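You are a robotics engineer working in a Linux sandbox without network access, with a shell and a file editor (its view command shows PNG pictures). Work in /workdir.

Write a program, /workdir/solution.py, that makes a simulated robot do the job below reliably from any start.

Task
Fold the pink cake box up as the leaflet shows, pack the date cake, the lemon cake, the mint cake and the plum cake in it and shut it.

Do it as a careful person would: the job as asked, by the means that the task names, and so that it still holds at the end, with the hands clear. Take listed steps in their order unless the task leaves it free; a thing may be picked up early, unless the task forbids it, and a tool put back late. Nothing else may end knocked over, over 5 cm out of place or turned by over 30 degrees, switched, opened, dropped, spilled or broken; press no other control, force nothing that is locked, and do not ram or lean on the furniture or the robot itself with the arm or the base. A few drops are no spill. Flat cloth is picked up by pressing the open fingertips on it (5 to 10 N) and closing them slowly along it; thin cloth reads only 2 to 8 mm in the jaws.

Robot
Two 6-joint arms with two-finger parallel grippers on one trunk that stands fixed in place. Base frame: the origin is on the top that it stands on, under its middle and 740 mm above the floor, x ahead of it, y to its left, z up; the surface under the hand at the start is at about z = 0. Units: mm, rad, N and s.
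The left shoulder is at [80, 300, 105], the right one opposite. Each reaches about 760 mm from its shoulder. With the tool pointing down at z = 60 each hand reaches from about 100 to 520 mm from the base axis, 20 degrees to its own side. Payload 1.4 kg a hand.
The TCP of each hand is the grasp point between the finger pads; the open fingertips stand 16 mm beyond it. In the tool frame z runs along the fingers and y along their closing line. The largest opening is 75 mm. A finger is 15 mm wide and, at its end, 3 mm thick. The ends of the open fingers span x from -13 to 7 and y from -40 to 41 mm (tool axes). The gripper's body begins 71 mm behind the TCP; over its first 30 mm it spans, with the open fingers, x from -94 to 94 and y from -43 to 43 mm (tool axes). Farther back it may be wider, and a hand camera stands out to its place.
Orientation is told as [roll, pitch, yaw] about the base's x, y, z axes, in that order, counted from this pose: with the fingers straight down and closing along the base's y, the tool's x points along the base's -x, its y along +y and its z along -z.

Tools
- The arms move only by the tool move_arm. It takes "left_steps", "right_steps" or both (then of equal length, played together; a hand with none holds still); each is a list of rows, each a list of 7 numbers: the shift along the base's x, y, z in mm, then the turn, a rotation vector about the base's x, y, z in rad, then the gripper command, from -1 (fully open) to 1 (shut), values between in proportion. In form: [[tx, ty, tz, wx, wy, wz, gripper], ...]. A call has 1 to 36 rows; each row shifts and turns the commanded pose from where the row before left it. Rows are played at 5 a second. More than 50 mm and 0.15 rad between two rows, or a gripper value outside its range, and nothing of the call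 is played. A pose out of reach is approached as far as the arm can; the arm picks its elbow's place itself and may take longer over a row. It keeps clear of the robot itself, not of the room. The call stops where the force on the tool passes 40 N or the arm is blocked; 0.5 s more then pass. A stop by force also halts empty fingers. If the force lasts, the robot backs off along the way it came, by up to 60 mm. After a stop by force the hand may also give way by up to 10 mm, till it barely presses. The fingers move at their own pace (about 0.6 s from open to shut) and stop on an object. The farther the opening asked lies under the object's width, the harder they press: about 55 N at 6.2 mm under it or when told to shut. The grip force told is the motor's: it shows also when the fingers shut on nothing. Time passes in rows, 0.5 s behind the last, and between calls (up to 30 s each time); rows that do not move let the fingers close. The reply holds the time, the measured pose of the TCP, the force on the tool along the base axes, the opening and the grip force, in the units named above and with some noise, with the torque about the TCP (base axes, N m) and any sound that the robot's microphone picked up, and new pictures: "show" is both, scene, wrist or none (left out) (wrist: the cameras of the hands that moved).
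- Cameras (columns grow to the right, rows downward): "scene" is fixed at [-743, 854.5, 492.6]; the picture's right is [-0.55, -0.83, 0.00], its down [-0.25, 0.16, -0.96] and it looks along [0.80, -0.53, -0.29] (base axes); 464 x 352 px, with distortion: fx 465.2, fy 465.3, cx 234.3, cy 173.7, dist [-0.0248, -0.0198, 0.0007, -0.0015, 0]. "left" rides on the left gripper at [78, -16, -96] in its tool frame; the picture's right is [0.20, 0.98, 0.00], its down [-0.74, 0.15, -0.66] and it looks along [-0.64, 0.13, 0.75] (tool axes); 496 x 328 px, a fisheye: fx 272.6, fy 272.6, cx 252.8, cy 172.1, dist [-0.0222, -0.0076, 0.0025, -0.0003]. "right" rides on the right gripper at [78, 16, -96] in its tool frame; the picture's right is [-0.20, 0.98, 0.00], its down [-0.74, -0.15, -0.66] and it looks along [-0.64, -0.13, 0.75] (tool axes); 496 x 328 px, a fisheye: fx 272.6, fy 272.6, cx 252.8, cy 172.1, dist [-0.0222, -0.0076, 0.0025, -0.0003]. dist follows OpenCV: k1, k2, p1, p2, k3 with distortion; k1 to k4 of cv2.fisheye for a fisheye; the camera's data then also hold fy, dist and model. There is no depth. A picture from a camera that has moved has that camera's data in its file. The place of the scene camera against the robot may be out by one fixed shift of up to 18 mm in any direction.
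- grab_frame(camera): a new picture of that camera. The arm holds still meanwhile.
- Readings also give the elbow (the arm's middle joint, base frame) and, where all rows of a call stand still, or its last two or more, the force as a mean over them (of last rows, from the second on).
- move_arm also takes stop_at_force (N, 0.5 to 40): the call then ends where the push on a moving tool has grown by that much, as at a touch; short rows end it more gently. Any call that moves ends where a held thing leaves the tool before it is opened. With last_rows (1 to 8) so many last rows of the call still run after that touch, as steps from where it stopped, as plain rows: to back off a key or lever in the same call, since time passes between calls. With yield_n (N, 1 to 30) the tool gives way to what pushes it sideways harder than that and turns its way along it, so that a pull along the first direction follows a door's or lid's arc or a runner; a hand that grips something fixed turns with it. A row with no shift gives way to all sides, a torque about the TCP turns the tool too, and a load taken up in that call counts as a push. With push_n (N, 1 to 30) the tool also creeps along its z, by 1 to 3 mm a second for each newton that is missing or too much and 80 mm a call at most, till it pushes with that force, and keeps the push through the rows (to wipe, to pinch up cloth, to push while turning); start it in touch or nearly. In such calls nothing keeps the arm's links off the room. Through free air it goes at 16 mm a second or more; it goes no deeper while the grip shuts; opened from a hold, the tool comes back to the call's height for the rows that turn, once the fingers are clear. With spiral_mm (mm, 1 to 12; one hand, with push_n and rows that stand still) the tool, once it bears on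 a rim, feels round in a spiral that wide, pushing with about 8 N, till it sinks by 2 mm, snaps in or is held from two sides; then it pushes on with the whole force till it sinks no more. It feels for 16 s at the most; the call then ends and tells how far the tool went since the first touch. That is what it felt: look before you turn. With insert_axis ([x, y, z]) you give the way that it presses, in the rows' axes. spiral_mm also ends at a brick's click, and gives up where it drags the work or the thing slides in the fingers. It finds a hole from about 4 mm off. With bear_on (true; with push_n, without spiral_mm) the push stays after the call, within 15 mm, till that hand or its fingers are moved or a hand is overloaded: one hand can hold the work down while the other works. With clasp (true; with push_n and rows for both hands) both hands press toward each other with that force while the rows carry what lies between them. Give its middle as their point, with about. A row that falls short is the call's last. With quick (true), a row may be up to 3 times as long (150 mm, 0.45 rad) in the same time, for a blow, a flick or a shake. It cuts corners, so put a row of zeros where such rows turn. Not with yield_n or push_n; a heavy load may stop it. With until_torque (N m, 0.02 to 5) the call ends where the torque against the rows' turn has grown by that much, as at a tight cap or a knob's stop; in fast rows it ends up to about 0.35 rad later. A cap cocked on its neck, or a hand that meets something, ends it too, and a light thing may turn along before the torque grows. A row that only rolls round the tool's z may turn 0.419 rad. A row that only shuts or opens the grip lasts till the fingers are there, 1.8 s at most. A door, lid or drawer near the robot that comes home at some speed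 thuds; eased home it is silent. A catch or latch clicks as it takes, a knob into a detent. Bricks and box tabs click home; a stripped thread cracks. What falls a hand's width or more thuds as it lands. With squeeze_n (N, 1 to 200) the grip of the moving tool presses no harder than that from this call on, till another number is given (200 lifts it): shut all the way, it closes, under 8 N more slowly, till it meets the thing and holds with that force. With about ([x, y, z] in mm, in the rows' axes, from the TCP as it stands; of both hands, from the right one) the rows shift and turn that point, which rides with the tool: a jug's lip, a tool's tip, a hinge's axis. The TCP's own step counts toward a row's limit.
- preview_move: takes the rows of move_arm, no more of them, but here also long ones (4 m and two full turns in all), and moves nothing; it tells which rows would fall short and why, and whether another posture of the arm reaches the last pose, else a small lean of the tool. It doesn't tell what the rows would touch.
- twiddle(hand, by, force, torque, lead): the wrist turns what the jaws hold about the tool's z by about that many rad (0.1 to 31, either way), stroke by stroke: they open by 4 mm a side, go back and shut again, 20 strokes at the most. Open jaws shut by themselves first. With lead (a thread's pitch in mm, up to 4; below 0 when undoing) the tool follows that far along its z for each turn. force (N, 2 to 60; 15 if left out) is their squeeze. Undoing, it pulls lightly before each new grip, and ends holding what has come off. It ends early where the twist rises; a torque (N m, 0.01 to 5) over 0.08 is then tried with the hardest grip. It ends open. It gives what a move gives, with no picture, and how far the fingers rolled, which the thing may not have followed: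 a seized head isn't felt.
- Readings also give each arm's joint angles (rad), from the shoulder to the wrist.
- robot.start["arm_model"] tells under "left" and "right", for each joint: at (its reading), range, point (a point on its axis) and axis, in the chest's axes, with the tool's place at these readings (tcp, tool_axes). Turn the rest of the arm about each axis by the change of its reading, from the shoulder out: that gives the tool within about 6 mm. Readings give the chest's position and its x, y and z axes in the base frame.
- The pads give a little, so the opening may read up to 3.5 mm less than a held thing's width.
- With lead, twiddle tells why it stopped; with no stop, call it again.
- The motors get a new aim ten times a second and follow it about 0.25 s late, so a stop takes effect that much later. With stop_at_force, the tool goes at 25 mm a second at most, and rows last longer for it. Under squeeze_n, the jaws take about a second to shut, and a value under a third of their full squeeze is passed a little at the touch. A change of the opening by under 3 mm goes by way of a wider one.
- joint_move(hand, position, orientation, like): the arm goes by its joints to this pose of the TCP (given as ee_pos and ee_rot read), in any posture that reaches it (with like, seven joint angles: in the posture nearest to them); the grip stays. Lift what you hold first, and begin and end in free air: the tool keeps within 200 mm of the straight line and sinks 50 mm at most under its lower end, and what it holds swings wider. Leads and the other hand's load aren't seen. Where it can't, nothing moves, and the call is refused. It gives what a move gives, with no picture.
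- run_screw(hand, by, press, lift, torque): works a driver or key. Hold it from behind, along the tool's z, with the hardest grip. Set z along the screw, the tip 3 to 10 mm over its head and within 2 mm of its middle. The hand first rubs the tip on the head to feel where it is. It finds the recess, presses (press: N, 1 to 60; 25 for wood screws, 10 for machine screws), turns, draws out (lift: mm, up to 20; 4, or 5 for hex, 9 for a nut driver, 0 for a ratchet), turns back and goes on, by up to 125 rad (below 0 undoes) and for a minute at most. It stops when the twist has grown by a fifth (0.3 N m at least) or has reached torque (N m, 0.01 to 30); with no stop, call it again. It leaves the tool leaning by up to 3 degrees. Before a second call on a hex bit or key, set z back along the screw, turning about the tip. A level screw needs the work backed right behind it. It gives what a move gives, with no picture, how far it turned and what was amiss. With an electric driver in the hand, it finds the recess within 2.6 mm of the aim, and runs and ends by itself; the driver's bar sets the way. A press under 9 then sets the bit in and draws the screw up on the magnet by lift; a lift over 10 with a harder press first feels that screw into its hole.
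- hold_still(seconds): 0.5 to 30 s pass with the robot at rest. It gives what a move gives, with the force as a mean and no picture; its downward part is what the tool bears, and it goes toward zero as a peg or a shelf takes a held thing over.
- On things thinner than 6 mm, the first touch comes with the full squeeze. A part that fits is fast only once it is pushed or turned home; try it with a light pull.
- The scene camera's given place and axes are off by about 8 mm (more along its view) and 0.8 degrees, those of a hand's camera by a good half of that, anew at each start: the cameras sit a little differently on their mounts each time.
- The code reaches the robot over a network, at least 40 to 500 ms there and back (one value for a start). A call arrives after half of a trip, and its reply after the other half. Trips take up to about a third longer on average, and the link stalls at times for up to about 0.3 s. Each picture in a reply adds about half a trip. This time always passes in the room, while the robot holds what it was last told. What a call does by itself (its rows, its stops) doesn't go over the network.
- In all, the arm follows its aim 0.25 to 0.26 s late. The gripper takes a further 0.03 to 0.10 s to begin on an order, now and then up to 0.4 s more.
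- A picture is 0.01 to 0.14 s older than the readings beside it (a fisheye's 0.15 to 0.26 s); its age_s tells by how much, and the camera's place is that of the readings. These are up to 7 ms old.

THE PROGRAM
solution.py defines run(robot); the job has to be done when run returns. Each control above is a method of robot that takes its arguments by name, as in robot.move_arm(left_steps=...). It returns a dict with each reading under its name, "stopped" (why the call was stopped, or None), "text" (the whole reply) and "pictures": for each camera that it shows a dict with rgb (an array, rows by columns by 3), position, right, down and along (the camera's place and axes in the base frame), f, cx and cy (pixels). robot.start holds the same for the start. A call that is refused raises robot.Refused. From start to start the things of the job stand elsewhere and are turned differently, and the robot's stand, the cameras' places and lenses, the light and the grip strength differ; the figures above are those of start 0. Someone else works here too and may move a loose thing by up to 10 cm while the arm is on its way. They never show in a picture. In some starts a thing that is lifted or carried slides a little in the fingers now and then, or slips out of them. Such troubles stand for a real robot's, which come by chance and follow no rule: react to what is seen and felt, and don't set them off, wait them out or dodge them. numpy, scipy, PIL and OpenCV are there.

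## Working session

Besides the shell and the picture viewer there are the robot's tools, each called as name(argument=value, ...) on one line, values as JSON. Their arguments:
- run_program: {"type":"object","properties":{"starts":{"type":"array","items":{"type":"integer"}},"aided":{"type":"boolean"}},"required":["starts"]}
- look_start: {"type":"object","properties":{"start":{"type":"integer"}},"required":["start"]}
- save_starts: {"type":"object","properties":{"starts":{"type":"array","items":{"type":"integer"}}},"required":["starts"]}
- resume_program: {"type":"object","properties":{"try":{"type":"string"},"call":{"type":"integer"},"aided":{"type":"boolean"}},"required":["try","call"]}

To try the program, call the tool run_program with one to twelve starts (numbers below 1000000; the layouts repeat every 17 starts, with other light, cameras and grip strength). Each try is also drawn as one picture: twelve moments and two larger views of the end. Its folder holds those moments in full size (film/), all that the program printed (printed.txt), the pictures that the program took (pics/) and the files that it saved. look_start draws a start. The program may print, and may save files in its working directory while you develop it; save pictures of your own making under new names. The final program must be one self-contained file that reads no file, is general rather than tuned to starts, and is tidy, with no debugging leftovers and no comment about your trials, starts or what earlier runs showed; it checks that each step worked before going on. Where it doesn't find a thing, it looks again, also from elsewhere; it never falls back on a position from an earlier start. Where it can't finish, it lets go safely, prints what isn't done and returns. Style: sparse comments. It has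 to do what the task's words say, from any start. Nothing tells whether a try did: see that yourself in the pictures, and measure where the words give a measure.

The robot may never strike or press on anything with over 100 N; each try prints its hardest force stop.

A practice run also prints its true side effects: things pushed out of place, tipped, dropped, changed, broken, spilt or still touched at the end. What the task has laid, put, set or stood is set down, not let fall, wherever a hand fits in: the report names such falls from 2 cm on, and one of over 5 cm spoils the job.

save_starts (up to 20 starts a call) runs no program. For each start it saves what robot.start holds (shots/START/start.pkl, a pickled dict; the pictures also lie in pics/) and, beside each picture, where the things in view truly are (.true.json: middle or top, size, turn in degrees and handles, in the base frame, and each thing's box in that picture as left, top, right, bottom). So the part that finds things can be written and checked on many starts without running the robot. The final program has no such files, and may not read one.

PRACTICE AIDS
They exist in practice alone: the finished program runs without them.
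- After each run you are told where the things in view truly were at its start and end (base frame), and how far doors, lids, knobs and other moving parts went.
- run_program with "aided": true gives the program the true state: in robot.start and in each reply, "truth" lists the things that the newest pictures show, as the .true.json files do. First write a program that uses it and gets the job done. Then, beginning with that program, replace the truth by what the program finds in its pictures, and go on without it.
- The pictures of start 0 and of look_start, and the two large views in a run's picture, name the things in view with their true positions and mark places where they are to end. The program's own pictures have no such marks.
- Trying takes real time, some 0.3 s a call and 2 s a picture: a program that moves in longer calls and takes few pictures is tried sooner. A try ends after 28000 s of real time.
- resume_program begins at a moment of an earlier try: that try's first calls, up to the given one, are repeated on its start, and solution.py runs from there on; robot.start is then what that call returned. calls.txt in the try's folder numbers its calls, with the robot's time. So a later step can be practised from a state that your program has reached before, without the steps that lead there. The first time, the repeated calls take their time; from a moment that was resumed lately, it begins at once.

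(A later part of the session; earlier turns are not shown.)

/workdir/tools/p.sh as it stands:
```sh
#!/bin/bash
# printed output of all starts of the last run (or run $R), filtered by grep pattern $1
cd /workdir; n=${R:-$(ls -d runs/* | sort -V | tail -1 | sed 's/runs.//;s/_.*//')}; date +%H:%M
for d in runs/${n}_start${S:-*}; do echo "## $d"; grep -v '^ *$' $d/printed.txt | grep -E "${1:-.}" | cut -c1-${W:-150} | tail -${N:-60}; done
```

```bash
cd /workdir && cat src/job.py
```

```text
# crease: the angle that it must keep, how far it is bent for that at first and at most
BENDS = {'side+': (76, 133, 138), 'side-': (76, 133, 138), 'wing+': (88, 153, 166), 'wing-': (88, 153, 166), 'tuck': (68, 126, 136)}
TRAY = 'front', 'top', 'inner', 'side+', 'side-', 'fear+', 'fear-'


class Job(Survey):
    """Each step does one piece of its work and looks at the result; it returns True once nothing is left to do."""

    def __init__(self, robot):
        super().__init__(robot)
        self.tops, self.packed = {name: top for name, (_, top, _) in BENDS.items()}, {}
        self.rounds, self.pinches, self.pushes, self.raised, self.spurned = 0, 0, 0, False, []
        ears = 'fear+', 'fear-', 'bear+', 'bear-'
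        self.steps = [(what, step, name) for what, step, names in (
            ('folding the sides up', Job.fold_flap, ('side+', 'side-')), ('folding the ears in', Job.fold_ear, ears),
            ('rolling the front wall in', Job.fold_front, ('front',)), ("folding the lid's wings and flap up", Job.fold_flap, ('wing+', 'wing-', 'tuck')),
            ('raising the back wall', Job.fold_back, ('back',)), ('packing the cakes', Job.pack, (1, 2, 3, 4)),
            ('putting the cake board back', Job.restore, ('board',)), ('shutting the lid', Job.shut, ('lid',))) for name in names]

    def work(self):
        while self.steps:
            what, step, name = self.steps[0]
            try:
                self.achieve(step, name)
            except Trouble as trouble:
                if step is not Job.restore:
                    raise
                print(f'Not done: {what} ({trouble}).')
                self.withdraw()
            del self.steps[0]

    def achieve(self, step, name):
        trouble, self.setbacks, self.spurned = None, 0, []
        for self.rounds in range(10):
            try:
                if trouble:
                    self.recover(name)
                    trouble = None
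                if step(self, name):
                    return
                self.setbacks += self.rounds > 0
            except (Trouble, ValueError) as error:
                trouble, self.setbacks = error, self.setbacks + 1
        raise trouble or Trouble('the card does not stay as it is folded')

    def withdraw(self):
        """Lets go of everything and lifts both hands clear."""
        for arm in sorted(self.arms.values(), key=lambda arm: arm is self.holding):
            arm.laden = False
            self.retreat(arm, 0 if arm.opening < 1 else min(arm.opening + 25, WIDE))
        self.holding = None
        for arm in self.arms.values():
            with suppress(Trouble):
                self.park(arm)

    def recover(self, name):
        self.withdraw()
        arm = self.arms[nearer_side(self.B[:3, 3])]
        if name == 'front' and self.pinches:
            return self.see_front(arm)
        expected = {name: (self.angles[name], 25)} if name in PANELS and name not in self.belief.fixed else {}
        if name == 'front':
            self.belief.suspect(front=90, top=85, inner=95)
        elif name == 'back':
            expected.update(lid=(self.angles['lid'], 12))
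        elif name == 'lid':
            expected.update(back=(55, 20), lid=(35, 25), tuck=(self.angles['tuck'], 12))
        self.after(arm, 15, **expected)

    def after(self, arm, shift=4, **expected):
        """Looks at what a piece of work has done; expected: crease -> (angle, doubt)."""
        self.belief.suspect()
        self.belief.stir(shift, creases=2)
        for name, (angle, doubt) in expected.items():
            self.belief.expect(name, angle, doubt)
        return self.see(arm, *[name for name in expected if expected[name][1] > 8])

    def nudge(self, arm, H, down, against):
        """Brings a pad against a flat panel's edge; returns the crease's frame as the finger has felt it."""
        self.approach(arm, down.placed(H))
        arm.follow(down.placed(H))
        H = pose(np.clip(arm.miss[2], -8, 8) * Z) @ H
        arm.follow(against.placed(H))
        return pose(np.clip(arm.miss, -8, 8)) @ H

    def pry(self, name):
        w, middle, _ = FLAPS[name]
        arm, (R, push) = self.begin(pry_task(name, self.angles, self.spurned))
        start = self.B
        for _ in range(3):
            H = self.nudge(arm, self.B @ crease(name, middle), *nudge_way(w, R, push))
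            arm.follow(pry_way(w, R, push).placed(H))
            self.after(arm, **{name: (20, 20)}, **({'top': (8, 10)} if name == 'front' else {}))
            if self.gapes(name) or apart(start, self.B, 150) > 25:
                return
        if self.angles[name] < 10:
            self.spurned.append(R)

    def gapes(self, name):
        if name == 'front':
            return front_edge(*self.front_state())[2] > 28 or self.front_state()[1] > 60
        return FLAPS[name][0] * np.sin(min(self.angles[name], 90) * DEG) > 17

    def sweep(self, name, top):
        w, middle, _ = FLAPS[name]
        arm, R = self.begin(sweep_task(name, self.angles, top))
        H = self.B @ crease(name, middle)
        (stages, back), extra = sweep_way(w, R, self.angles[name], top), 0
        for stage in stages:
            arm.follow(stage.placed(H, extra))
            extra = extra + arm.settle()
        arm.wait(6)
        arm.follow(back.placed(H))
        ears = {ear: (self.angles[ear] - 3, 8) for ear in PANELS if PANELS[ear][0] == name}
        self.after(arm, **{name: (0.6 * top, 20)}, **ears)

    def fold_flap(self, name):
        least, _, most = BENDS[name]
        if self.angles[name] >= least - self.setbacks:
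            return True
        if not self.gapes(name):
            self.pry(name)
        if self.gapes(name):
            self.sweep(name, self.tops[name])
            if self.angles[name] > least - 25:
                self.tops[name] = min(self.tops[name] + np.clip((least + 4 - self.angles[name]) / 0.6, 0, 18), most)

    def fold_ear(self, name):
        side = PANELS[name][0]
        if self.angles[name] > (60 if name[0] == 'f' else 87) - self.setbacks:
            return True
        arm, style = self.begin(ear_task(name, self.angles))
        there, back = ear_way(name, *style)
        self.insist(arm, there.placed(self.B), squeeze_n=28)
        arm.wait(5)
        self.insist(arm, back.placed(self.B))
        self.after(arm, 10, **{name: (0.58 * style[2], 20), side: (self.angles[side], 6)})

    def front_state(self):
        return self.angles['front'], self.angles['top'] + self.angles['inner']

    @property
    def clicked(self):
        return sum(arm.clicks for arm in self.arms.values()) >= 2

    def front_shut(self):
        return all(self.front_state() > vec(75, 150))

    def fold_front(self, name):
        if self.front_shut() and (self.clicked or self.pinches > 2):
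            for part in TRAY:
                self.belief.expect(part, 90, 0.5)
            return True
        if self.front_shut():
            arm, style = self.begin(front_task(lambda *style: joined(straddle_way(*style), seat_way(*style)), self.angles, ('base', 'lid')))
            if self.see_front(arm):
                self.approach(arm, straddle_way(*style).placed(self.B @ crease(name)))
            if self.front_shut():
                arm.follow(straddle_way(*style).placed(self.B @ crease(name)))
                self.lock_front(arm, style, self.B @ crease(name))
            return
        if not self.gapes(name):
            self.pry(name)
        if self.gapes(name):
            self.roll_front()

    def see_front(self, arm):
        self.belief.suspect(front=50, top=50, inner=55)
        return self.after(arm, front=(90, 20), top=(85, 8), inner=(95, 8 if self.clicked else 20), **dict.fromkeys(('fear+', 'fear-'), (90, 8)))

    def roll_front(self):
        front, bend = self.front_state()
        broken = all(self.front_state() > BROKEN - self.setbacks)

        def whole(*style):
            first = [roll_way(*style, front, bend)] if broken else [crimp_way(*style, front, bend), roll_way(*style, 35, 38)]
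            return joined(*first, *fork_way(*style), seat_way(*style))

        arm, style = self.begin(front_task(whole, self.angles, ('base', 'lid') if broken else ('base',)))
        if not broken:
            self.insist(arm, crimp_way(*style, front, bend).placed(self.B @ crease('front')), squeeze_n=28)
            self.after(arm, front=(35, 12), top=(38, 15))
            if any(self.front_state() < BROKEN):
                return
            self.approach(arm, roll_way(*style, *self.front_state()).placed(self.B @ crease('front')))
        H = self.B @ crease('front')
        roll = roll_way(*style, *self.front_state())
        arm.clicks = arm.other.clicks = self.pinches = 0
        for part, sprung in ('front', 50), ('top', 55), ('inner', 20):
            self.belief.expect(part, sprung, 20)
        self.insist(arm, roll.placed(H), squeeze_n=200)
        if self.clicked:
            self.retreat(arm, WIDE, 90)
            return self.see_front(arm)
        arm.wait(30)
        for inward in 27, 32, 29:
            over, down = fork_way(*style, inward)
            self.insist(arm, over.placed(H))
            if arm.miss[2] < 5:
                self.insist(arm, down.placed(H))
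                break
            self.insist(arm, roll[-2:-1].placed(H))
        self.lock_front(arm, style, H)

    def lock_front(self, arm, style, H):
        if arm.tip()[2] > 27:
            raise Trouble('the jaws sit on the front wall')
        self.pinches += 1
        close, _, leave = pinch_way(*style)
        for harder in 0, 1 + 4 * self.pinches:
            self.insist(arm, close.placed(H), squeeze_n=200)
            for _ in range(3):
                if arm.opening > 10.5:
                    self.insist(arm, joined(fork_way(*style)[1][-1:], close).placed(H))
            squeeze = 6 if self.clicked else 6 + harder
            self.insist(arm, joined(pinch_way(*style, squeeze)[1], leave[:2]).placed(H), squeeze_n=squeeze)
            if self.clicked:
                break
        self.insist(arm, joined(leave[2:], seat_way(*style)).placed(H), squeeze_n=200)
        self.see_front(arm)

    def fold_back(self, name):
        if self.closure > 42 - self.setbacks and (self.raised or self.setbacks > 5):
            return True
        if self.closure < 17:
            for wing in 'wing+', 'wing-':
                if self.angles[wing] < 83 and not self.rounds:
                    self.sweep(wing, self.tops[wing])
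            arm, style = self.begin(tilt_task(self.angles))
            (there, back), expected = tilt_way(*style), dict(back=(0.6 * style[1] - 12, 12), lid=(0, 3))
        else:
            arm, style = self.begin(raise_task(self.angles))
            (there, back), expected, self.raised = raise_way(style, self.angles), dict(back=(45, 12), lid=(12, 8)), True
        self.insist(arm, there.placed(self.B), squeeze_n=200)
        arm.wait(7)
        self.insist(arm, back.placed(self.B))
        self.let_go()
        self.after(arm, 10, **expected)

    @property
    def cakes(self):
        return {name: self.B @ self.packed[name] if name in self.packed else self.room.cakes[name] for name in FLAVOURS}

    def glance(self, arm):
        """A new picture; if it should show the box and does not, the box is sought first."""
        sight, here = self.snap(arm), Way(points=[arm.at])
        self.belief.stir(2)
        if self.belief.update(sight) < 0.45 and norm(apply(inv(self.B), arm.tip())[:2]) < 130:
            self.see(arm)
            self.approach(arm, here)
            return self.snap(arm)
        return sight

    def spot_cakes(self, arm, sought):
        """Notes where the cakes in a new picture lie; returns the sought one's pose as seen, or None."""
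        def search(name, reach):
            C, (share,) = locate(name, [sight], self.belief, seeds(self.cakes[name][:3, 3], reach, 10, (0, 45)), (6, 6, 3, 0.3))
            return share + 0.17 * (name == sought and reach == 30), turned_like(C, self.cakes[name])

        sight, found = self.glance(arm), {}
        camera = self.belief.camera(sight)
        for name, last in self.cakes.items():
            due = name not in self.packed and sight.shows(sight.view.project(apply(last, 30 * CORNERS), camera), 200).all()
            share, C = search(name, 30)
            if share < (0.55 if name == sought else 0.35 if due else -1):
                share, C = max((share, C), search(name, 350 if name == sought else 130), key=lambda find: find[0])
            if share > 0.35:
                if norm(C[:2, 3] - last[:2, 3]) < 12:
                    C[:3, :3] = blend(last, C, 0.6)[:3, :3]
                found[name] = C
                self.note_cake(name, C, C[:3, 3] + CAKE * Z - camera[:3, 3])
        return found.get(sought)

    def note_cake(self, name, C, ray=-Z):
        inside = np.abs(apply(inv(self.B), C[:3, 3])[:2]).max() < 66
        support = CARD if inside else BOARD[2] * (self.room.from_board(C[:3, 3] * (1, 1, 0)) < 0)
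        lies = C[2, 3] < support + 14
        C = pose((support - C[2, 3]) * lies * (ray / ray[2] if inside else Z)) @ C
        for table in self.packed, self.room.cakes:
            table.pop(name, None)
        if inside and lies:
            self.packed[name] = inv(self.B) @ C
        else:
            self.room.cakes[name] = C

    def find_cake(self, name):
        """Looks for a cake where it was last, then elsewhere."""
        last, box, board = (T[:3, 3] for T in (self.cakes[name], self.B, self.room.board))
        for target in last, (box + last) / 2, box, board, *(last + 90 * ring(4)):
            arm = self.arms[nearer_side(target)]
            with suppress(Trouble):
                self.look_at(arm, target + CAKE * Z)
            if self.spot_cakes(arm, name) is not None:
                return
        raise Trouble(f'the {name} cake is not to be seen')

    def pack(self, count):
        astray = [name for name, C in self.packed.items() if under_flaps(C) > 2 * self.setbacks]
        if len(self.packed) >= count and not astray:
            return True
        self.let_go()
        name = min(astray or self.room.cakes, key=lambda name: min(norm(self.cakes[name][:3, 3] - foot) for foot in FOOT.values()))
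        if self.rounds == 0 and count == 1 or self.setbacks > 1 and not astray:
            self.find_cake(name)
            with suppress(Stuck):
                self.arrange(pack_task(self.room, self.angles))
        while True:
            others = [T for other, T in self.cakes.items() if other != name]
            plan = plan_packing(self.room, self.cakes[name], others)
            if plan:
                return self.carry(name, *plan)
            self.bring_nearer(name)

    def bring_nearer(self, name):
        """Pushes the board until a cake that lies too far off can be grasped, and the others too if that is as easy."""
        def cost(board):
            return sum(remoteness(side, board @ C) * (0.7 + (other == name)) for other, C in aboard.items()) + misplacement(board, room.home, 0.6) ** 2 / 250

        room, side = self.room, nearer_side(self.room.board[:3, 3])
        if name in self.packed or self.cakes[name][2, 3] < 5 or self.pushes > 11:
            raise Trouble(f'the {name} cake cannot be reached')
        if not self.pushes:
            room.home = room.board = self.find_board(room.board)
        aboard = {other: inv(room.board) @ C for other, C in room.cakes.items() if C[2, 3] > 5}
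        self.push_board(cost)

    def restore(self, _):
        if misplacement(self.room.board, self.room.home) < 20 + 3 * self.setbacks:
            return True
        if not self.rounds:
            self.room.board = self.find_board(self.room.board)
        self.push_board(lambda board: misplacement(board, self.room.home, 0.6))

    def push_board(self, cost):
        arm = self.arms[nearer_side(self.room.board[:3, 3])]
        way = plan_push(self.room, arm.side, cost)
        self.pushes += 1
        self.clear_for(arm.side, way)
        self.approach(arm, way)
        try:
            arm.follow(way[:3])
            arm.follow(way[3:])
        except Trouble:
            self.retreat(arm, 0)
        self.room.move_board(self.find_board(blend(self.room.board, way.style, 0.8)))
        for name in list(self.room.cakes):
            self.find_cake(name)

    def find_board(self, guess):
        arm, sights = self.arms[nearer_side(guess[:3, 3])], []
        for aside in 0 * X, *(40 * ring(3)):
            self.look_at(arm, guess[:3, 3] + aside, (130, 190))
            sights.append(self.snap(arm))
            board, shares = locate('board', sights, self.belief, seeds(guess[:3, 3], 120, 10, range(0, 90, 10)), (6, 6, 0, 0.05))
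            if shares.sum() > 0.2 + 0.12 * len(sights):
                return turned_like(board, guess)
        raise Trouble('the cake board is not to be seen')

    def reach_for(self, arm, name, way):
        """Goes to where a way begins and looks; returns how the cake lies against the plan, or None if that is too far off."""
        planned = self.cakes[name]
        self.clear_for(arm.side, way)
        self.approach(arm, way)
        C = self.spot_cakes(arm, name)
        if C is None:
            self.find_cake(name)
        elif apart(C, planned, CAKE[0]) < 30:
            C[2, 3] = planned[2, 3] + np.clip(0.5 * (C[2, 3] - planned[2, 3]), -4, 4)
            for skew in 0, 7 * DEG, 14 * DEG:
                shift = C @ flat(0, 0, np.clip(wrap(heading(planned) - heading(C)), -skew, skew)) @ inv(planned)
                if inverse(arm.side, shift @ way.poses()[0])[1] > -0.06:
                    return shift

    def carry(self, name, side, place, pick, drop):
        arm, grasp, B = self.arms[side], inv(pick) @ self.cakes[name], self.B
        above = [Way(points=[waypoint(lifted(side, T), 62 if name in self.packed else WIDE)]) for T in (pick, drop)]
        shift = self.reach_for(arm, name, joined(*above))
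        if shift is None:
            return
        pick = shift @ pick
        tip, top = apply(pick, TIP), apply(lifted(side, pick), TIP)
        arm.follow(above[0][:].to((tip + top) / 2, R=pick[:3, :3]).to(tip, speed=8).to(opening=52).to(shut=True).to().to().to().to()[1:], squeeze_n=20)
        if not 46 < arm.opening < 62:
            raise Trouble(f'the {name} cake was missed')
        arm.laden = True
        try:
            arm.follow(Way(pick[:3, :3]).to(top, speed=12))
            self.approach(arm, above[1])
            sight, held = self.glance(arm), arm.T @ grasp
            if apart(B, self.B, 60) > 20:
                raise Trouble('the box has moved')
            seen, (share,) = locate(name, [sight], self.belief, seeds(held[:3, 3], 8, 8, [heading(held) / DEG]), (4, 4, 4, 0.05))
            slid = np.clip(seen[:3, 3] - held[:3, 3], -15, 15) * (share > 0.15)
            place, drop = (self.B @ inv(B) @ T for T in (place, pose(-slid) @ drop))
            outward = self.B[:3, :2] @ np.sign((inv(self.B) @ place)[:2, 3])
            if not any(self.lower(arm, pose(aside * outward) @ drop) for aside in (0, 5, 9)):
                raise Trouble(f'something lies under the {name} cake')
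            self.release(arm)
            self.note_cake(name, place)
        except Trouble:
            if arm.opening > 40 and arm.laden:
                arm.follow(Way(points=[waypoint(lifted(side, arm.T), 52)]))
                self.approach(arm, above[0])
                self.lower(arm, pick)
                self.release(arm)
            arm.laden = False
            self.retreat(arm, WIDE, 80)
        self.find_cake(name)

    @staticmethod
    def lower(arm, T):
        """Sets a held cake down; returns whether it got all the way."""
        tip = apply(T, TIP)
        arm.follow(Way(T[:3, :3], 52).to(tip + 25 * Z, speed=12).to(tip, 3 * T[2, 2] ** 3 * Z, speed=6).to())
        return arm.miss[2] < 9

    @staticmethod
    def release(arm):
        arm.laden = False
        top = apply(lifted(arm.side, tool_pose(arm.at)), TIP)
        arm.follow(Way(points=[arm.at]).to(opening=arm.opening + 7.5).to().to().to(top, speed=12)[1:])

    @property
    def closure(self):
        return self.angles['back'] + self.angles['lid']

    def shut(self, name):
        """One hand brings the lid over and keeps it from springing back until it stays shut by itself."""
        plan = self.arrange(shut_task(self.angles))
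        arm, style = self.arms[plan.side], plan.way.style
        self.clear_for(arm.side, plan.way.placed(self.B))
        waiting = plan.hold.placed(self.B)
        self.clear_for(arm.other.side, waiting)
        self.approach(arm.other, waiting)
        if not self.arrive(arm, plan.way):
            return
        ajar = self.closure < 167
        arm.follow(reach_behind(style, self.angles, 158 if ajar else self.closure).placed(self.B))
        self.holding, lag = arm, 0
        if ajar:
            self.after(arm.other, back=(89, 2), lid=(66, 6))
            lag = 158 - self.closure
            if lag > 18:
                raise Trouble('the lid sticks')
        for force in 4, 5.5, 3, 7, 5:
            if not ajar or self.tuck_in(arm, push_way(style, 0, 164 + lag, 172 + lag, 1.5), force):
                arm.follow(push_way(style, 0, 174 + lag, 180 + lag, 5.5).placed(self.B))
                arm.wait(12)
            down = 35 < arm.tip()[2] < 58
            arm.follow(push_way(style, 0, 160 + lag, 156 + lag).placed(self.B))
            arm.wait(15 if down else 1)
            for lid, tuck in (66, 60), (90, 85):
                self.belief.suspect(lid=lid, tuck=tuck)
            self.after(arm.other, lid=(90 if down else 68, 8), tuck=(85, 8) if down else (65, 12))
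            if down and self.closure > 175 - self.setbacks:
                self.withdraw()
                self.belief.suspect(back=52, lid=52, tuck=70)
                self.after(arm.other, back=(88, 8), lid=(92, 9))
                return self.closure > 173 - self.setbacks
            ajar = self.closure < 167
        raise Trouble('the flap does not stay in')

    def tuck_in(self, arm, push, force):
        """The other hand leads the lid's flap in behind the front wall; returns whether it is there."""
        guide, state = arm.other, (self.closure - 90, self.angles['tuck'])
        pusher = spheres(arm.side, np.vstack([arm.q, arm.reckon(arm.command), inverse(arm.side, push.placed(self.B).poses())[0]]), 0)
        style = best_help(self.room, guide.side, self.B, guide_offers(*state, spurned=self.spurned), pusher[:, None])[1].style
        press, down, leave = (way.placed(self.B) for way in guide_way(style, *state, force))
        self.approach(guide, press)
        try:
            guide.follow(press)
            arm.follow(push.placed(self.B))
            guide.follow(down)
        except Barred:
            self.spurned.append(style[1:])
        guide.follow(leave)
        self.belief.stir(0, self.B @ pose(-4 * X))
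        for lid, tuck in (66, state[1]), (78, 68), (85, 50):
            self.belief.suspect(lid=lid, tuck=tuck)
        if self.after(guide, 10, back=(88, 2), lid=(84, 8), tuck=(93, 8)):
            self.approach(guide, press)
        return self.closure > 167 and self.angles['tuck'] > 78
```

```bash
cd /workdir && R=138 S=357 N=900 W=170 tools/p.sh | tail -n +150
```

```text
   #329 see l 0.75 h0.3 (302,268,57) wing+ 26~1
  plan pry 4s (302,268,57) left z[ 0.   0.2 -1. ] x[ 1. -0. -0.] 14 4 hold [-230.  -28.]
   #334 see l 0.82 h0.3 (301,270,57)
   #338 see l 0.89 h0.3 (301,268,57) wing+ 54~1
   #342 see l 0.87 h0.2 (305,269,57)
  slide (305,269,57) -> (271,266,63)
   #344 see l 0.86 h0.2 (274,269,63)
  plan sweep 3s (274,269,63) left z[ 0.  -0.3 -1. ] x[-0.  -1.   0.3] 9 hold [-255.   12.]
   #349 see l 0.85 h0.2 (272,267,63)
   #361 see l 0.74 h4.7 (274,266,62) wing+ 92~19
   #363 see l 0.78 h0.2 (273,268,62) wing+ 92~1
 again fold_flap wing+ #363 t1098 cpu150 
DONE fold_flap wing+ #363 t1098 cpu150 {'bear+': 90, 'wing+': 92, 'bear-': 90}
   #367 see l 0.70 h0.3 (274,271,63)
  slide (274,271,63) -> (266,289,63)
   #369 see l 0.71 h0.3 (262,294,63)
  plan pry 19s (262,294,63) right z[-0.3  0.  -1. ] x[ 1.   0.  -0.3] 12 2 hold [-230.   27.]
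   #374 see r 0.78 h0.3 (261,289,63)
   #378 see r 0.81 h0.7 (264,288,63) wing- -2~3
   #382 see r 0.81 h0.7 (264,289,63) wing- 2~3
   #386 see r 0.81 h0.6 (264,289,63) wing- 9~2
 again fold_flap wing- #386 t1178 cpu171 
   #390 see l 0.70 h0.5 (263,292,64)
  slide (263,292,64) -> (272,269,50)
   #392 see l 0.71 h0.4 (269,274,50)
   #393 see l 0.70 h0.3 (270,274,50)
  slide (270,274,50) -> (270,256,38)
   #395 see l 0.71 h0.3 (271,255,40)
  plan pry 17s (271,255,40) right z[ 0.  0. -1.] x[ 1. -0. -0.] 14 1 hold [-230.   28.]
   #400 see r 0.85 h0.2 (269,253,40)
   #404 see r 0.85 h0.3 (271,251,40) wing- 49~1
  plan sweep 0s (271,251,40) right z[ 0.  -0.5 -0.9] x[ 1. -0.  0.] 11 hold [-230.   27.]
   #410 see r 0.82 h0.4 (270,252,39)
   #416 see r 0.85 h0.2 (273,253,39) wing- 90~1
 again fold_flap wing- #416 t1282 cpu191 
DONE fold_flap wing- #416 t1282 cpu191 {'bear+': 89, 'wing+': 92, 'bear-': 91, 'wing-': 90}
   #420 see l 0.76 h0.3 (269,256,40)
  slide (269,256,40) -> (335,285,43)
   #422 see l 0.78 h0.3 (330,288,44)
  plan pry 14s (330,288,44) right z[ 0.   0.2 -1. ] x[-1.  0.  0.] 12 1 hold [-192.   -0.]
   #426 see r 0.87 h0.2 (330,287,44)
   #430 see r 0.75 h0.9 (329,285,44) tuck 17~4
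   #434 see r 0.71 h0.3 (330,285,44) tuck 59~1
   #437 see l 0.89 h0.3 (329,287,44)
  slide (329,287,44) -> (305,284,53)
   #439 see l 0.69 h0.3 (301,288,52)
  plan sweep 2s (301,288,52) right z[ 0.  -0.3 -1. ] x[ 1. -0.  0.] 5 hold [-192.  -25.]
   #443 see r 0.30 h2.1 (301,288,52)
   #445 see r 0.79 h0.2 (302,287,53)
   #454 see r 0.88 h5.0 (300,287,53) tuck 76~20
   #456 see r 0.82 h0.2 (303,286,52) tuck 73~0
 again fold_flap tuck #456 t1409 cpu211 
DONE fold_flap tuck #456 t1409 cpu211 {'tuck': 73, 'bear+': 92, 'wing+': 92, 'bear-': 91, 'wing-': 91}
   #460 see l 0.87 h0.3 (303,287,52)
  slide (303,287,52) -> (317,277,43)
   #462 see l 0.69 h0.3 (311,279,43)
   #463 see l 0.68 h0.3 (311,279,43)
  slide (311,279,43) -> (305,280,36)
   #465 see l 0.86 h0.3 (311,281,38)
  plan fold_back 5s (311,281,38) left z[-0.3  0.  -0.9] x[-0.9  0.   0.3] 75 8 
   #468 see l 0.90 h0.2 (313,279,39)
   #472 see l 0.88 h0.3 (314,282,39) back 30~1
 again fold_back back #472 t1468 cpu216 
   #474 see l 0.71 h0.3 (313,285,39)
  slide (313,285,39) -> (324,277,42)
   #476 see l 0.71 h0.3 (319,282,41)
  plan fold_back 5s (319,282,41) right 40 (40, 38) 90 8 hold [30. 25.]
   #480 see r 0.77 h0.3 (322,280,41)
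   #485 see r 0.76 h0.3 (324,278,42) back 45~1
 again fold_back back #485 t1518 cpu224 
DONE fold_back back #485 t1518 cpu224 {'back': 45, 'lid': 8, 'tuck': 73, 'bear+': 89, 'wing+': 90, 'bear-': 90, 'wing-': 97}
   #487 see l 0.89 h0.4 (323,278,42)
   #487 cake date (528,205,68) z14 
   #487 cake plum (617,165,54) z3 
   #489 see l 0.81 h0.3 (323,281,42)
   #489 cake date (529,208,69) z12 
   #489 cake lemon (487,132,63) z13 
   #489 cake mint (575,79,64) z4 
   #489 cake plum (612,164,53) z7 
   #491 see l 0.69 h0.3 (320,283,41)
  slide (320,283,41) -> (306,263,51)
   #493 see l 0.69 h0.3 (300,267,49)
  plan logged 1s (300,267,49) left 0 17 
  carry lemon left (29,32,0) tilt 12
   #495 see l 0.00 h1.4 (300,267,49)
   #495 cake date (529,205,69) z11 
   #495 cake lemon (489,128,62) z11 
   #495 cake mint (572,85,65) z7 
   #499 see l 0.78 h0.2 (305,267,50)
   #501 cake lemon (299,310,50) z3 in(29,32,-0)
   #503 see l 0.66 h0.2 (305,267,50)
   #503 cake lemon (293,312,50) z8 in(27,38,0)
 again pack 1 #503 t1570 cpu230 
DONE pack 1 #503 t1570 cpu230 {'back': 47, 'lid': 10, 'tuck': 74, 'bear+': 88, 'wing+': 93, 'bear-': 90, 'wing-': 93}
  carry date left (29,-32,-0) tilt 12
   #505 see l 0.00 h1.3 (305,267,50)
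   #505 cake date (529,209,68) z13 
   #505 cake mint (577,82,67) z1 
   #505 cake plum (617,167,53) z4 
   #509 see l 0.75 h0.2 (305,267,50)
   #511 cake date (348,269,50) z3 in(29,-32,-0)
   #513 see l 0.86 h0.2 (303,268,50)
   #513 cake date (347,266,49) z12 in(27,-34,-1)
   #513 cake lemon (292,312,51) z5 in(26,38,1)
   #513 cake plum (613,166,55) z7 
 again pack 2 #513 t1593 cpu231 
DONE pack 2 #513 t1593 cpu231 {'back': 47, 'lid': 10, 'tuck': 74, 'bear+': 88, 'wing+': 93, 'bear-': 90, 'wing-': 91}
  carry mint left (-35,-32,-0) tilt 30
   #515 see l 0.00 h1.6 (303,268,50)
   #515 cake mint (572,87,65) z6 
   #515 cake plum (615,169,55) z5 
   #519 see l 0.68 h0.2 (303,267,50)
   #521 cake mint (305,220,50) z3 in(-35,-32,-0)
   #523 see l 0.82 h0.2 (304,267,50)
   #523 cake date (350,265,47) z4 in(29,-36,-3)
   #523 cake lemon (292,315,54) z-2 in(26,38,4)
   #523 cake mint (308,219,50) z2 in(-34,-34,0)
   #523 cake plum (616,168,58) z5 
 again pack 3 #523 t1618 cpu232 
DONE pack 3 #523 t1618 cpu232 {'back': 47, 'lid': 10, 'tuck': 73, 'bear+': 89, 'wing+': 93, 'bear-': 90, 'wing-': 91}
  carry plum left (-48,-171,-77) tilt 36
   #525 see l 0.00 h1.6 (304,267,50)
   #525 cake plum (613,164,56) z5 
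   #529 see l 0.59 h1.5 (304,267,50)
   #531 cake plum (403,120,-28) z0 
   #533 see l 0.73 h0.4 (304,266,49)
   #533 cake plum (399,115,-28) z2 
 again pack 4 #533 t1648 cpu234 
  carry plum left (-35,32,0) tilt 0
   #535 see l 0.72 h0.3 (303,266,50)
   #535 cake mint (304,227,49) z-4 in(-34,-34,-1)
   #535 cake plum (400,117,-28) z-3 
   #539 see l 0.78 h0.1 (304,267,50)
   #541 cake plum (257,261,50) z3 in(-35,32,0)
   #543 see l 0.73 h0.2 (304,267,49)
   #543 cake date (351,266,50) z-1 in(28,-34,1)
   #543 cake lemon (293,313,52) z1 in(26,38,2)
   #543 cake mint (311,218,50) z-3 in(-34,-34,0)
   #543 cake plum (254,260,49) z10 in(-36,32,0)
 again pack 4 #543 t1676 cpu236 
DONE pack 4 #543 t1676 cpu236 {'back': 47, 'lid': 11, 'tuck': 72, 'bear+': 89, 'wing+': 92, 'bear-': 90, 'wing-': 91}
DONE restore board #543 t1676 cpu236 {'back': 47, 'lid': 11, 'tuck': 72, 'bear+': 89, 'wing+': 92, 'bear-': 90, 'wing-': 91}
   #545 see l 0.89 h0.3 (303,268,49)
  slide (303,268,49) -> (267,255,54)
   #547 see l 0.71 h0.3 (262,259,54)
   #548 see l 0.71 h0.3 (262,259,54)
  slide (262,259,54) -> (262,249,53)
   #550 see l 0.67 h0.3 (256,252,53)
  plan logged 12s (256,252,53) right 0 (52, 52) 50 7 (28, 0, -10)
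   #554 see r 0.77 h0.3 (257,251,54)
   #556 see l 0.73 h0.3 (258,248,53)
   #561 see l 0.88 h0.5 (252,244,55)
   #566 see l 0.83 h0.5 (251,245,55)
   #571 see l 0.82 h0.3 (256,245,55) lid 91~1
DONE shut lid #571 t1780 cpu252 {'back': 90, 'lid': 91, 'tuck': 85, 'bear+': 89, 'wing+': 92, 'bear-': 90, 'wing-': 91}
END all done
```

```bash
cd /workdir && cat src/hands.py src/survey.py src/main.py; ls runs/138_start357 runs/138_start357/film
```

```text
class Hands:
    """Both arms at the table: getting about, holding the box down and sliding it to where a task can be done."""

    def __init__(self, robot):
        self.robot, self.rng = robot, np.random.default_rng(0)
        self.belief = Belief({side: inverse(side, read_pose(robot.start, side), RECKONED)[0] for side in SIGN})
        self.arms = {side: Arm(robot, side, self.belief) for side in SIGN}
        for side, arm in self.arms.items():
            arm.other = self.arms[OTHER[side]]
        self.room = self.holding = None
        self.setbacks = 0

    @property
    def B(self):
        return self.belief.box(self.belief.x)[0]

    @property
    def angles(self):
        return self.belief.box(self.belief.x)[1]

    def sight(self, arm, q, view=None):
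        balls = np.vstack([np.c_[spheres(arm.other.side, arm.other.q, arm.other.opening), RADII], STAND_BALLS])
        balls[:, :3] = apply(inv(forward(arm.side, q + self.belief.offsets(arm.side))[0] @ arm.seat), balls[:, :3])
        return Sight(view or arm.view, arm.side, q, arm.seat, arm.opening, balls)

    def snap(self, arm):
        time.sleep(0.5)
        arm.view = View(arm.heard(self.robot.grab_frame(camera=arm.side))['pictures'][arm.side])
        return self.sight(arm, arm.bent(arm.view.T @ inv(arm.mount)))

    def outlooks(self, arm, target, heights=(65, 190)):
        """Free postures in which the hand's camera sees the target past the fingers, the nearest first."""
        spots = self.rng.uniform((-280, -280, heights[0]), (280, 280, heights[1]), (150, 40, 3)) + target * (1, 1, 0)
        T = np.concatenate([pointing(arm.side, p, *self.rng.uniform((-20, -30, -105), (45, 30, 105))) for p in spots])
        q, reach = inverse(arm.side, T)
        C = T @ arm.seat
        u, v = arm.view.pixels(dot(np.swapaxes(C[:, :3, :3], 1, 2), (target - C[:, :3, 3])[:, None])).T
        q = q[(reach > 0.1) & (np.abs(u / arm.view.w - 0.5) < 0.3) & (np.abs(v / arm.view.h - 0.25) < 0.13)]
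        q = q[self.clearance(arm.side, q, arm.opening) > 25]
        return q[np.argsort(norm((q - arm.q) * JOINT_SWEEP))]

    def look_at(self, arm, target, heights=(65, 190)):
        """Brings a camera over a point, with no panel in between."""
        q = self.outlooks(arm, target, heights)[:150]
        if not len(q):
            raise Trouble(f'the {arm.side} hand finds no place to look from')
        rays = (forward(arm.side, q)[0] @ arm.seat)[:, :3, 3] - target
        line = apply(inv(self.B), target + np.linspace(0.1, 1, 25)[:, None, None] * rays)
        hidden = from_panels(line, self.angles, raised_panels(self.angles)).min(0) < 12
        cost = 500 * hidden + 2 * norm(rays[:, :2]) + norm(rays) + norm((q - arm.q) * JOINT_SWEEP) / 3
        self.travel(arm, q[cost.argmin()], WIDE)

    def see(self, arm, *names):
        """Looks until the box's place and the named creases are known; returns whether the hand had to move for it."""
        for attempt in range(6):
            sight = self.snap(arm)
            if self.belief.update(sight) < FOUND:
                self.belief.stir(min(6 * 2.5 ** attempt, 40), creases=3 * attempt)
                if attempt:
                    places = seeds(self.B[:3, 3], 140, 20, heading(self.B) / DEG + np.arange(-36, 37, 12))
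                    self.belief.suspect(locate('box', [sight], self.belief, places, (15, 15, 0, 0.1))[0])
            elif self.belief.haze(sight, names) < 1 + attempt / 3:
                self.belief.suspects.clear()
                return attempt > 0
            name = max(names, key=self.belief.doubt, default='base')
            postures = self.outlooks(arm, apply(self.B @ panel_frames(self.angles)[name], vec(*np.mean(PANELS[name][3], 0), 0)))[:30]
            if len(postures):
                cost = [self.belief.promise(self.sight(arm, q - self.belief.offsets(arm.side)), names) for q in postures]
                self.travel(arm, postures[np.argmin(cost + norm((postures - arm.q) * JOINT_SWEEP) / 1500)], arm.at['opening'])
        raise Trouble('the box is not seen plainly')

    def gaps(self, side, q, opening, avoid=None):
        P, other = spheres(side, q, opening), self.arms[OTHER[side]]
        P[..., :FINGERS, 2] -= 10 * self.arms[side].laden
        avoid = spheres(other.side, other.q, other.opening) if avoid is None else avoid
        box = (from_panels(apply(inv(self.B), P), self.angles, raised_panels(self.angles)) - RADII).min(-1)
        tucked = norm((P[..., :-10, :] - FOOT[side])[..., :2]).min(-1) - 20
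        return np.stack([*self.room.gaps(P), np.minimum(box + 5, 99), tucked, between_arms(P, avoid)], -1)

    def clearance(self, side, q, opening, avoid=None):
        return self.gaps(side, q, opening, avoid).min(-1)

    def travel(self, arm, goal, opening):
        def gaps(q):
            return np.concatenate([self.gaps(arm.side, q, max(opening, arm.opening)), *(norm((q - bar) * JOINT_SWEEP)[..., None] / 6 for bar in barred)], -1)

        barred, press = [], Way(points=[arm.other.at])
        for attempt in range(5):
            route, lack = find_route(gaps, arm.q, goal, self.rng)
            try:
                if lack < 6 + 3 * attempt:
                    return arm.swing(route[1:], opening)
            except (Barred, Blocked) as error:
                if isinstance(error, Barred):
                    arm.regain()
                elif self.holding is arm.other:
                    arm.other.follow(press)
                if norm((goal - arm.q) * JOINT_SWEEP) < 30:
                    return
                barred.append(arm.q)
                with suppress(Barred, Blocked):
                    arm.swing([route[from_segment(arm.q, route[:-1], route[1:]).argmin()]], opening)
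        raise Trouble(f'the {arm.side} arm finds no free route')

    def approach(self, arm, way):
        w = way.points[0]
        q = inverse(arm.side, tool_pose(w))[0]
        if norm((q - arm.q) * JOINT_SWEEP) > 20:
            self.travel(arm, q, 0 if w['shut'] else w['opening'])

    def park(self, arm, avoid=None):
        spots = [FOOT[arm.side] + (r * np.cos(az), r * np.sin(az), z) for az in np.arange(-2.2, 2.3, 0.2) for r in (170, 240, 330) for z in (-15, 30)]
        q, reach = inverse(arm.side, np.concatenate([pointing(arm.side, np.array(spots), 10, 0, roll) for roll in (0, 80, -80)]))
        q = q[reach > 0.05]
        worth = 20 * np.minimum(self.clearance(arm.side, q, arm.opening, avoid), 45) - norm((q - arm.q) * JOINT_SWEEP)
        self.travel(arm, q[worth.argmax()], arm.at['opening'])

    def clear_for(self, side, way):
        """Takes the other arm out of the way."""
        arm = self.arms[OTHER[side]]
        q = np.vstack([inverse(side, way.keys().poses())[0], self.arms[side].q])
        avoid = spheres(side, np.vstack([q, (q[0] + q[-1]) / 2]), WIDE)
        if between_arms(spheres(arm.side, arm.q, arm.opening), avoid) < 40:
            self.park(arm, avoid)

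    def retreat(self, arm, opening, height=63):
        """Takes the load off a hand and draws it up, slanting away from whatever is near."""
        tip, start = arm.tip(arm.at['finger']), Way(points=[arm.at])
        slants = [slant + more * Z for more in (0, 45) for slant in (0 * Z, *(20 * ring(8)), *(45 * ring(8)))]
        ways = [start[:].to(force=0.7 * arm.at['force'] * Z).to().to(opening=opening, shut=False).to(tip + slant + max(height - tip[2], 10) * Z, speed=30)[1:] for slant in slants]
        q, reach = inverse(arm.side, np.array([way.poses()[-1] for way in ways]))
        worth = np.minimum(np.minimum(self.clearance(arm.side, q, opening), 200 * reach), 25) - norm(np.array(slants)) / 5
        for k in np.argsort(-worth)[:4]:
            try:
                return arm.follow(ways[k])
            except Trouble:
                ways = [way[-1:] for way in ways]

    def insist(self, arm, way, **options):
        """Follows a way to its end, although both arms are stopped by card that yields in the jaws or by a press that reads too hard."""
        press = Way(points=[arm.other.at])
        for _ in range(8):
            try:
                return arm.follow(way, **options)
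            except Slip:
                way = arm.rest
            except Overload:
                if max(norm(w['force']) for w in way.points) < 20:
                    raise
                way = Way(points=[dict(w, force=0.7 * w['force']) for w in arm.rest.points])
            if self.holding:
                arm.other.follow(press)

    def let_go(self):
        if self.holding:
            arm, self.holding = self.holding, None
            self.retreat(arm, 0)

    def hold(self, arm, T, press):
        tip = apply(T, TIP)
        way = Way(T[:3, :3]).to(tip + 60 * Z).to(tip + 8 * Z).to(tip, -2 * Z).to(force=press * Z).to(force=self.B[:3, :3] @ press)
        self.clear_for(arm.side, way)
        self.approach(arm, way)
        self.holding = arm
        try:
            arm.follow(way)
        except Barred:
            if arm.force[2] > 0.8 * press[2]:
                raise

    def arrive(self, arm, way):
        """Goes to where a way in the box's frame begins and looks; returns whether the box still lies where it did."""
        B = self.B
        self.approach(arm, way.placed(B))
        self.belief.stir(3)
        strayed = self.see(arm)
        if apart(B, self.B, 150) < 22:
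            if strayed:
                self.approach(arm, way.placed(self.B))
            return True

    def arrange(self, task):
        """A plan for the task; the box is first slid to another place if it cannot be done where it lies."""
        self.let_go()
        for way in task.ways:
            way.cost += self.rng.uniform(0, 2 * min(self.setbacks, 4))
        for attempt in range(5 if task.ways else 0):
            plan = plan_at(self.room, self.B, task)
            if plan.score >= 9 + 4 * min(self.setbacks, 2) - 4 * attempt:
                return plan
            better = plan_elsewhere(self.room, self.B, task, self.rng, self.angles)
            if better.score > plan.score + 3:
                move = plan_slide(self.room, self.B, better.B, self.angles)
                arm = self.arms[move.side]
                self.clear_for(arm.side, move.way)
                way = move.way.placed(inv(self.B))
                if self.arrive(arm, way):
                    arm.follow(way.placed(self.B))
                    self.belief.stir(9, move.B, 2)
                    self.see(arm)
            elif plan.way:
                return plan
        raise Stuck('no place was found where both hands reach the box')

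    def begin(self, task):
        """Brings both hands into place for a task; returns the working arm and the style of its way."""
        for _ in range(4):
            plan = self.arrange(task)
            arm = self.arms[plan.side]
            if plan.hold is None:
                self.clear_for(plan.side, plan.way.placed(self.B))
            else:
                self.hold(arm.other, plan.hold, task.press)
            if self.arrive(arm, plan.way):
                return arm, plan.way.style
        raise Trouble('the box does not stay in place')


LOOKOUT = vec(0, 0, 0.97, 1.5, np.pi / 2, 0)
# turn of the arm toward the other one, roll of the hand
LOOKS = [((0, 1.75), (0, 0), (0.87, 0), (0.87, -1.75), (0.25, -1.75)), ((0.55, -0.9), (0.45, 0), (0.6, 1.75), (0.25, 0.9))]


def find_blank(sights, belief):
    def fit(B):
        trial = Belief(belief.starts)
        trial.stir(0, B)
        return np.mean([trial.update(sights[k]) for k in np.argsort(-shares)[:2]]), B

    B, shares = locate('box', sights, belief, seeds(200 * X, 560, 40, range(0, 360, 12)), (20, 20, 0, 0.1))
    share, B = max(fit(B), fit(B @ flat(-151.5, 0, np.pi)), key=lambda pair: pair[0])
    if share < 0.7:
        raise Trouble('the box was not found')
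    belief.stir(0, B)
    counts = np.array([len(belief.slopes(sight, belief.x)[1]) for sight in sights])
    for k in np.argsort(-counts)[:sum(counts > 40)]:
        belief.update(sights[k])


def table_round(board, sights, belief):
    """Points round the board that lie well within the bare table seen there."""
    p = apply(board, ring(24) * np.arange(125, 291, 15)[:, None, None])
    bare = np.zeros(p.shape[:2], bool)
    for sight in sights:
        C = belief.camera(sight)
        uv = sight.view.project(p, C)
        shown = sight.shows(uv, norm(p - C[:3, 3])) & (norm(p - C[:3, 3]) < 2.4 * C[2, 3])
        if shown[0].sum() > 7:
            light = sample(np.log(sight.rgb + 6), uv)
            light -= np.median(light[0, shown[0]], 0)
            bare |= shown & (np.ptp(light, axis=-1) < 0.15) & (np.abs(light.mean(-1)) < 0.4)
    return p[:-3][np.logical_and.accumulate(bare)[3:]]


def table_edge(room, sights, belief):
    """The strongest straight change of hue that passes by all that stands on the table, as a half plane."""
    B, angles = belief.box(belief.x)
    p = B[:3, 3] + np.moveaxis(np.mgrid[-450:451:4, -450:451:4, :1], 0, -1)[:, :, 0]
    slopes, total = 0, 1e-9
    for sight in sights:
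        C = belief.camera(sight)
        uv, far = sight.view.project(p, C), norm(p - C[:3, 3])
        weight = sight.shows(uv, far) * C[2, 3] ** 2 / far ** 3
        slopes, total = slopes + weight * np.array(np.gradient(sample(np.log(sight.rgb + 6), uv) @ (1, -1, 0))), total + weight
    used = (np.abs(room.beyond(p, room.table)) < 60) & (from_panels(apply(inv(B), p), angles, PANELS) > 8)
    normals, p, slopes = ring(720)[:, :2], p[used, :2], (slopes / total)[:, used]
    nearest = (normals @ room.ground.T).max(1) - 45
    votes = np.array([np.histogram(p @ n - d, 50, (0, 100), weights=n @ slopes)[0] for n, d in zip(normals, nearest)])
    k, step = np.unravel_index(np.abs(cv2.GaussianBlur(votes, (9, 1), 2)).argmax(), votes.shape)
    return vec(*normals[k], -nearest[k] - 2 * step - 1)


def find_things(sights, belief, things=None):
    things = dict(things or {name: locate(name, sights, belief, seeds(300 * X, 750, step, turns), (15, 15, 0, 0.1))[0]
                             for name, step, turns in (('leaflet', 30, range(0, 360, 10)), ('board', 20, range(0, 90, 15)))})
    for name in 'leaflet', 'board':
        places = seeds(things[name][:3, 3], 260, 10, heading(things[name]) / DEG + vec(-4, 0, 4))
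        things[name], shares = locate(name, sights, belief, places, (8, 8, 0, 0.04))
        if shares.sum() < 0.4:
            raise Trouble(f'the {name} was not found')
    for name in FLAVOURS:
        things[name] = locate(name, sights, belief, seeds(apply(things['board'], BOARD * Z), 100, 10, (0, 45)), (6, 6, 0, 0.3))[0]
    return dict(things, table=table_round(things['board'], sights, belief))


class Survey(Hands):
    def survey(self):
        """Looks round from above all that stands on the table, then at the box from near, which also tells each arm's errors."""
        hands = np.vstack([arm.tip() + 40 * CORNERS for arm in self.arms.values()])
        lookouts, sights = {arm: np.r_[arm.q[0], LOOKOUT[1:]] for arm in self.arms.values()}, []
        for arm, q in lookouts.items():
            arm.swing([q], WIDE)
        for looks in LOOKS:
            for arm, q in lookouts.items():
                shots = []
                for turn, roll in looks:
                    arm.swing([q + (turn, 0, 0, 0, 0, roll)], WIDE)
                    shots.append(self.snap(arm))
                arm.seat = camera_seat([shot.view for shot in shots], arm.mount)
                sights += [self.sight(arm, shot.q, shot.view) for shot in shots]
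            try:
                find_blank(sights, self.belief)
                things = find_things(sights, self.belief)
                break
            except Trouble:
                if looks is LOOKS[-1]:
                    raise
        self.room = Room(things, self.belief, hands)
        for arm in self.arms.values():
            with suppress(Trouble):
                self.travel(arm.other, lookouts[arm.other], WIDE)
            for x in 60, -150:
                with suppress(Trouble):
                    self.look_at(arm, apply(self.B, x * X))
                    sights.append(self.snap(arm))
                    self.belief.update(sights[-1])
        self.room = Room(find_things(sights, self.belief, things), self.belief, hands)
        self.room.firm = np.vstack([self.room.firm, 2 * table_edge(self.room, sights, self.belief) + (0, 0, 4)])


def run(robot):
    job = Job(robot)
    try:
        job.survey()
        job.work()
    except Exception as trouble:
        if job.room:
            job.withdraw()
        print(f"Not done: {', '.join(dict.fromkeys(what for what, _, _ in job.steps))} ({trouble}).")
runs/138_start357:
calls.txt
film
film.png
log.pkl
marks.pkl
pics
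printed.txt
solution.py

runs/138_start357/film:
00_0s.png
01_39s.png
02_119s.png
03_180s.png
04_259s.png
05_413s.png
06_598s.png
07_928s.png
08_1088s.png
09_1282s.png
10_1591s.png
11_1781s.png
```

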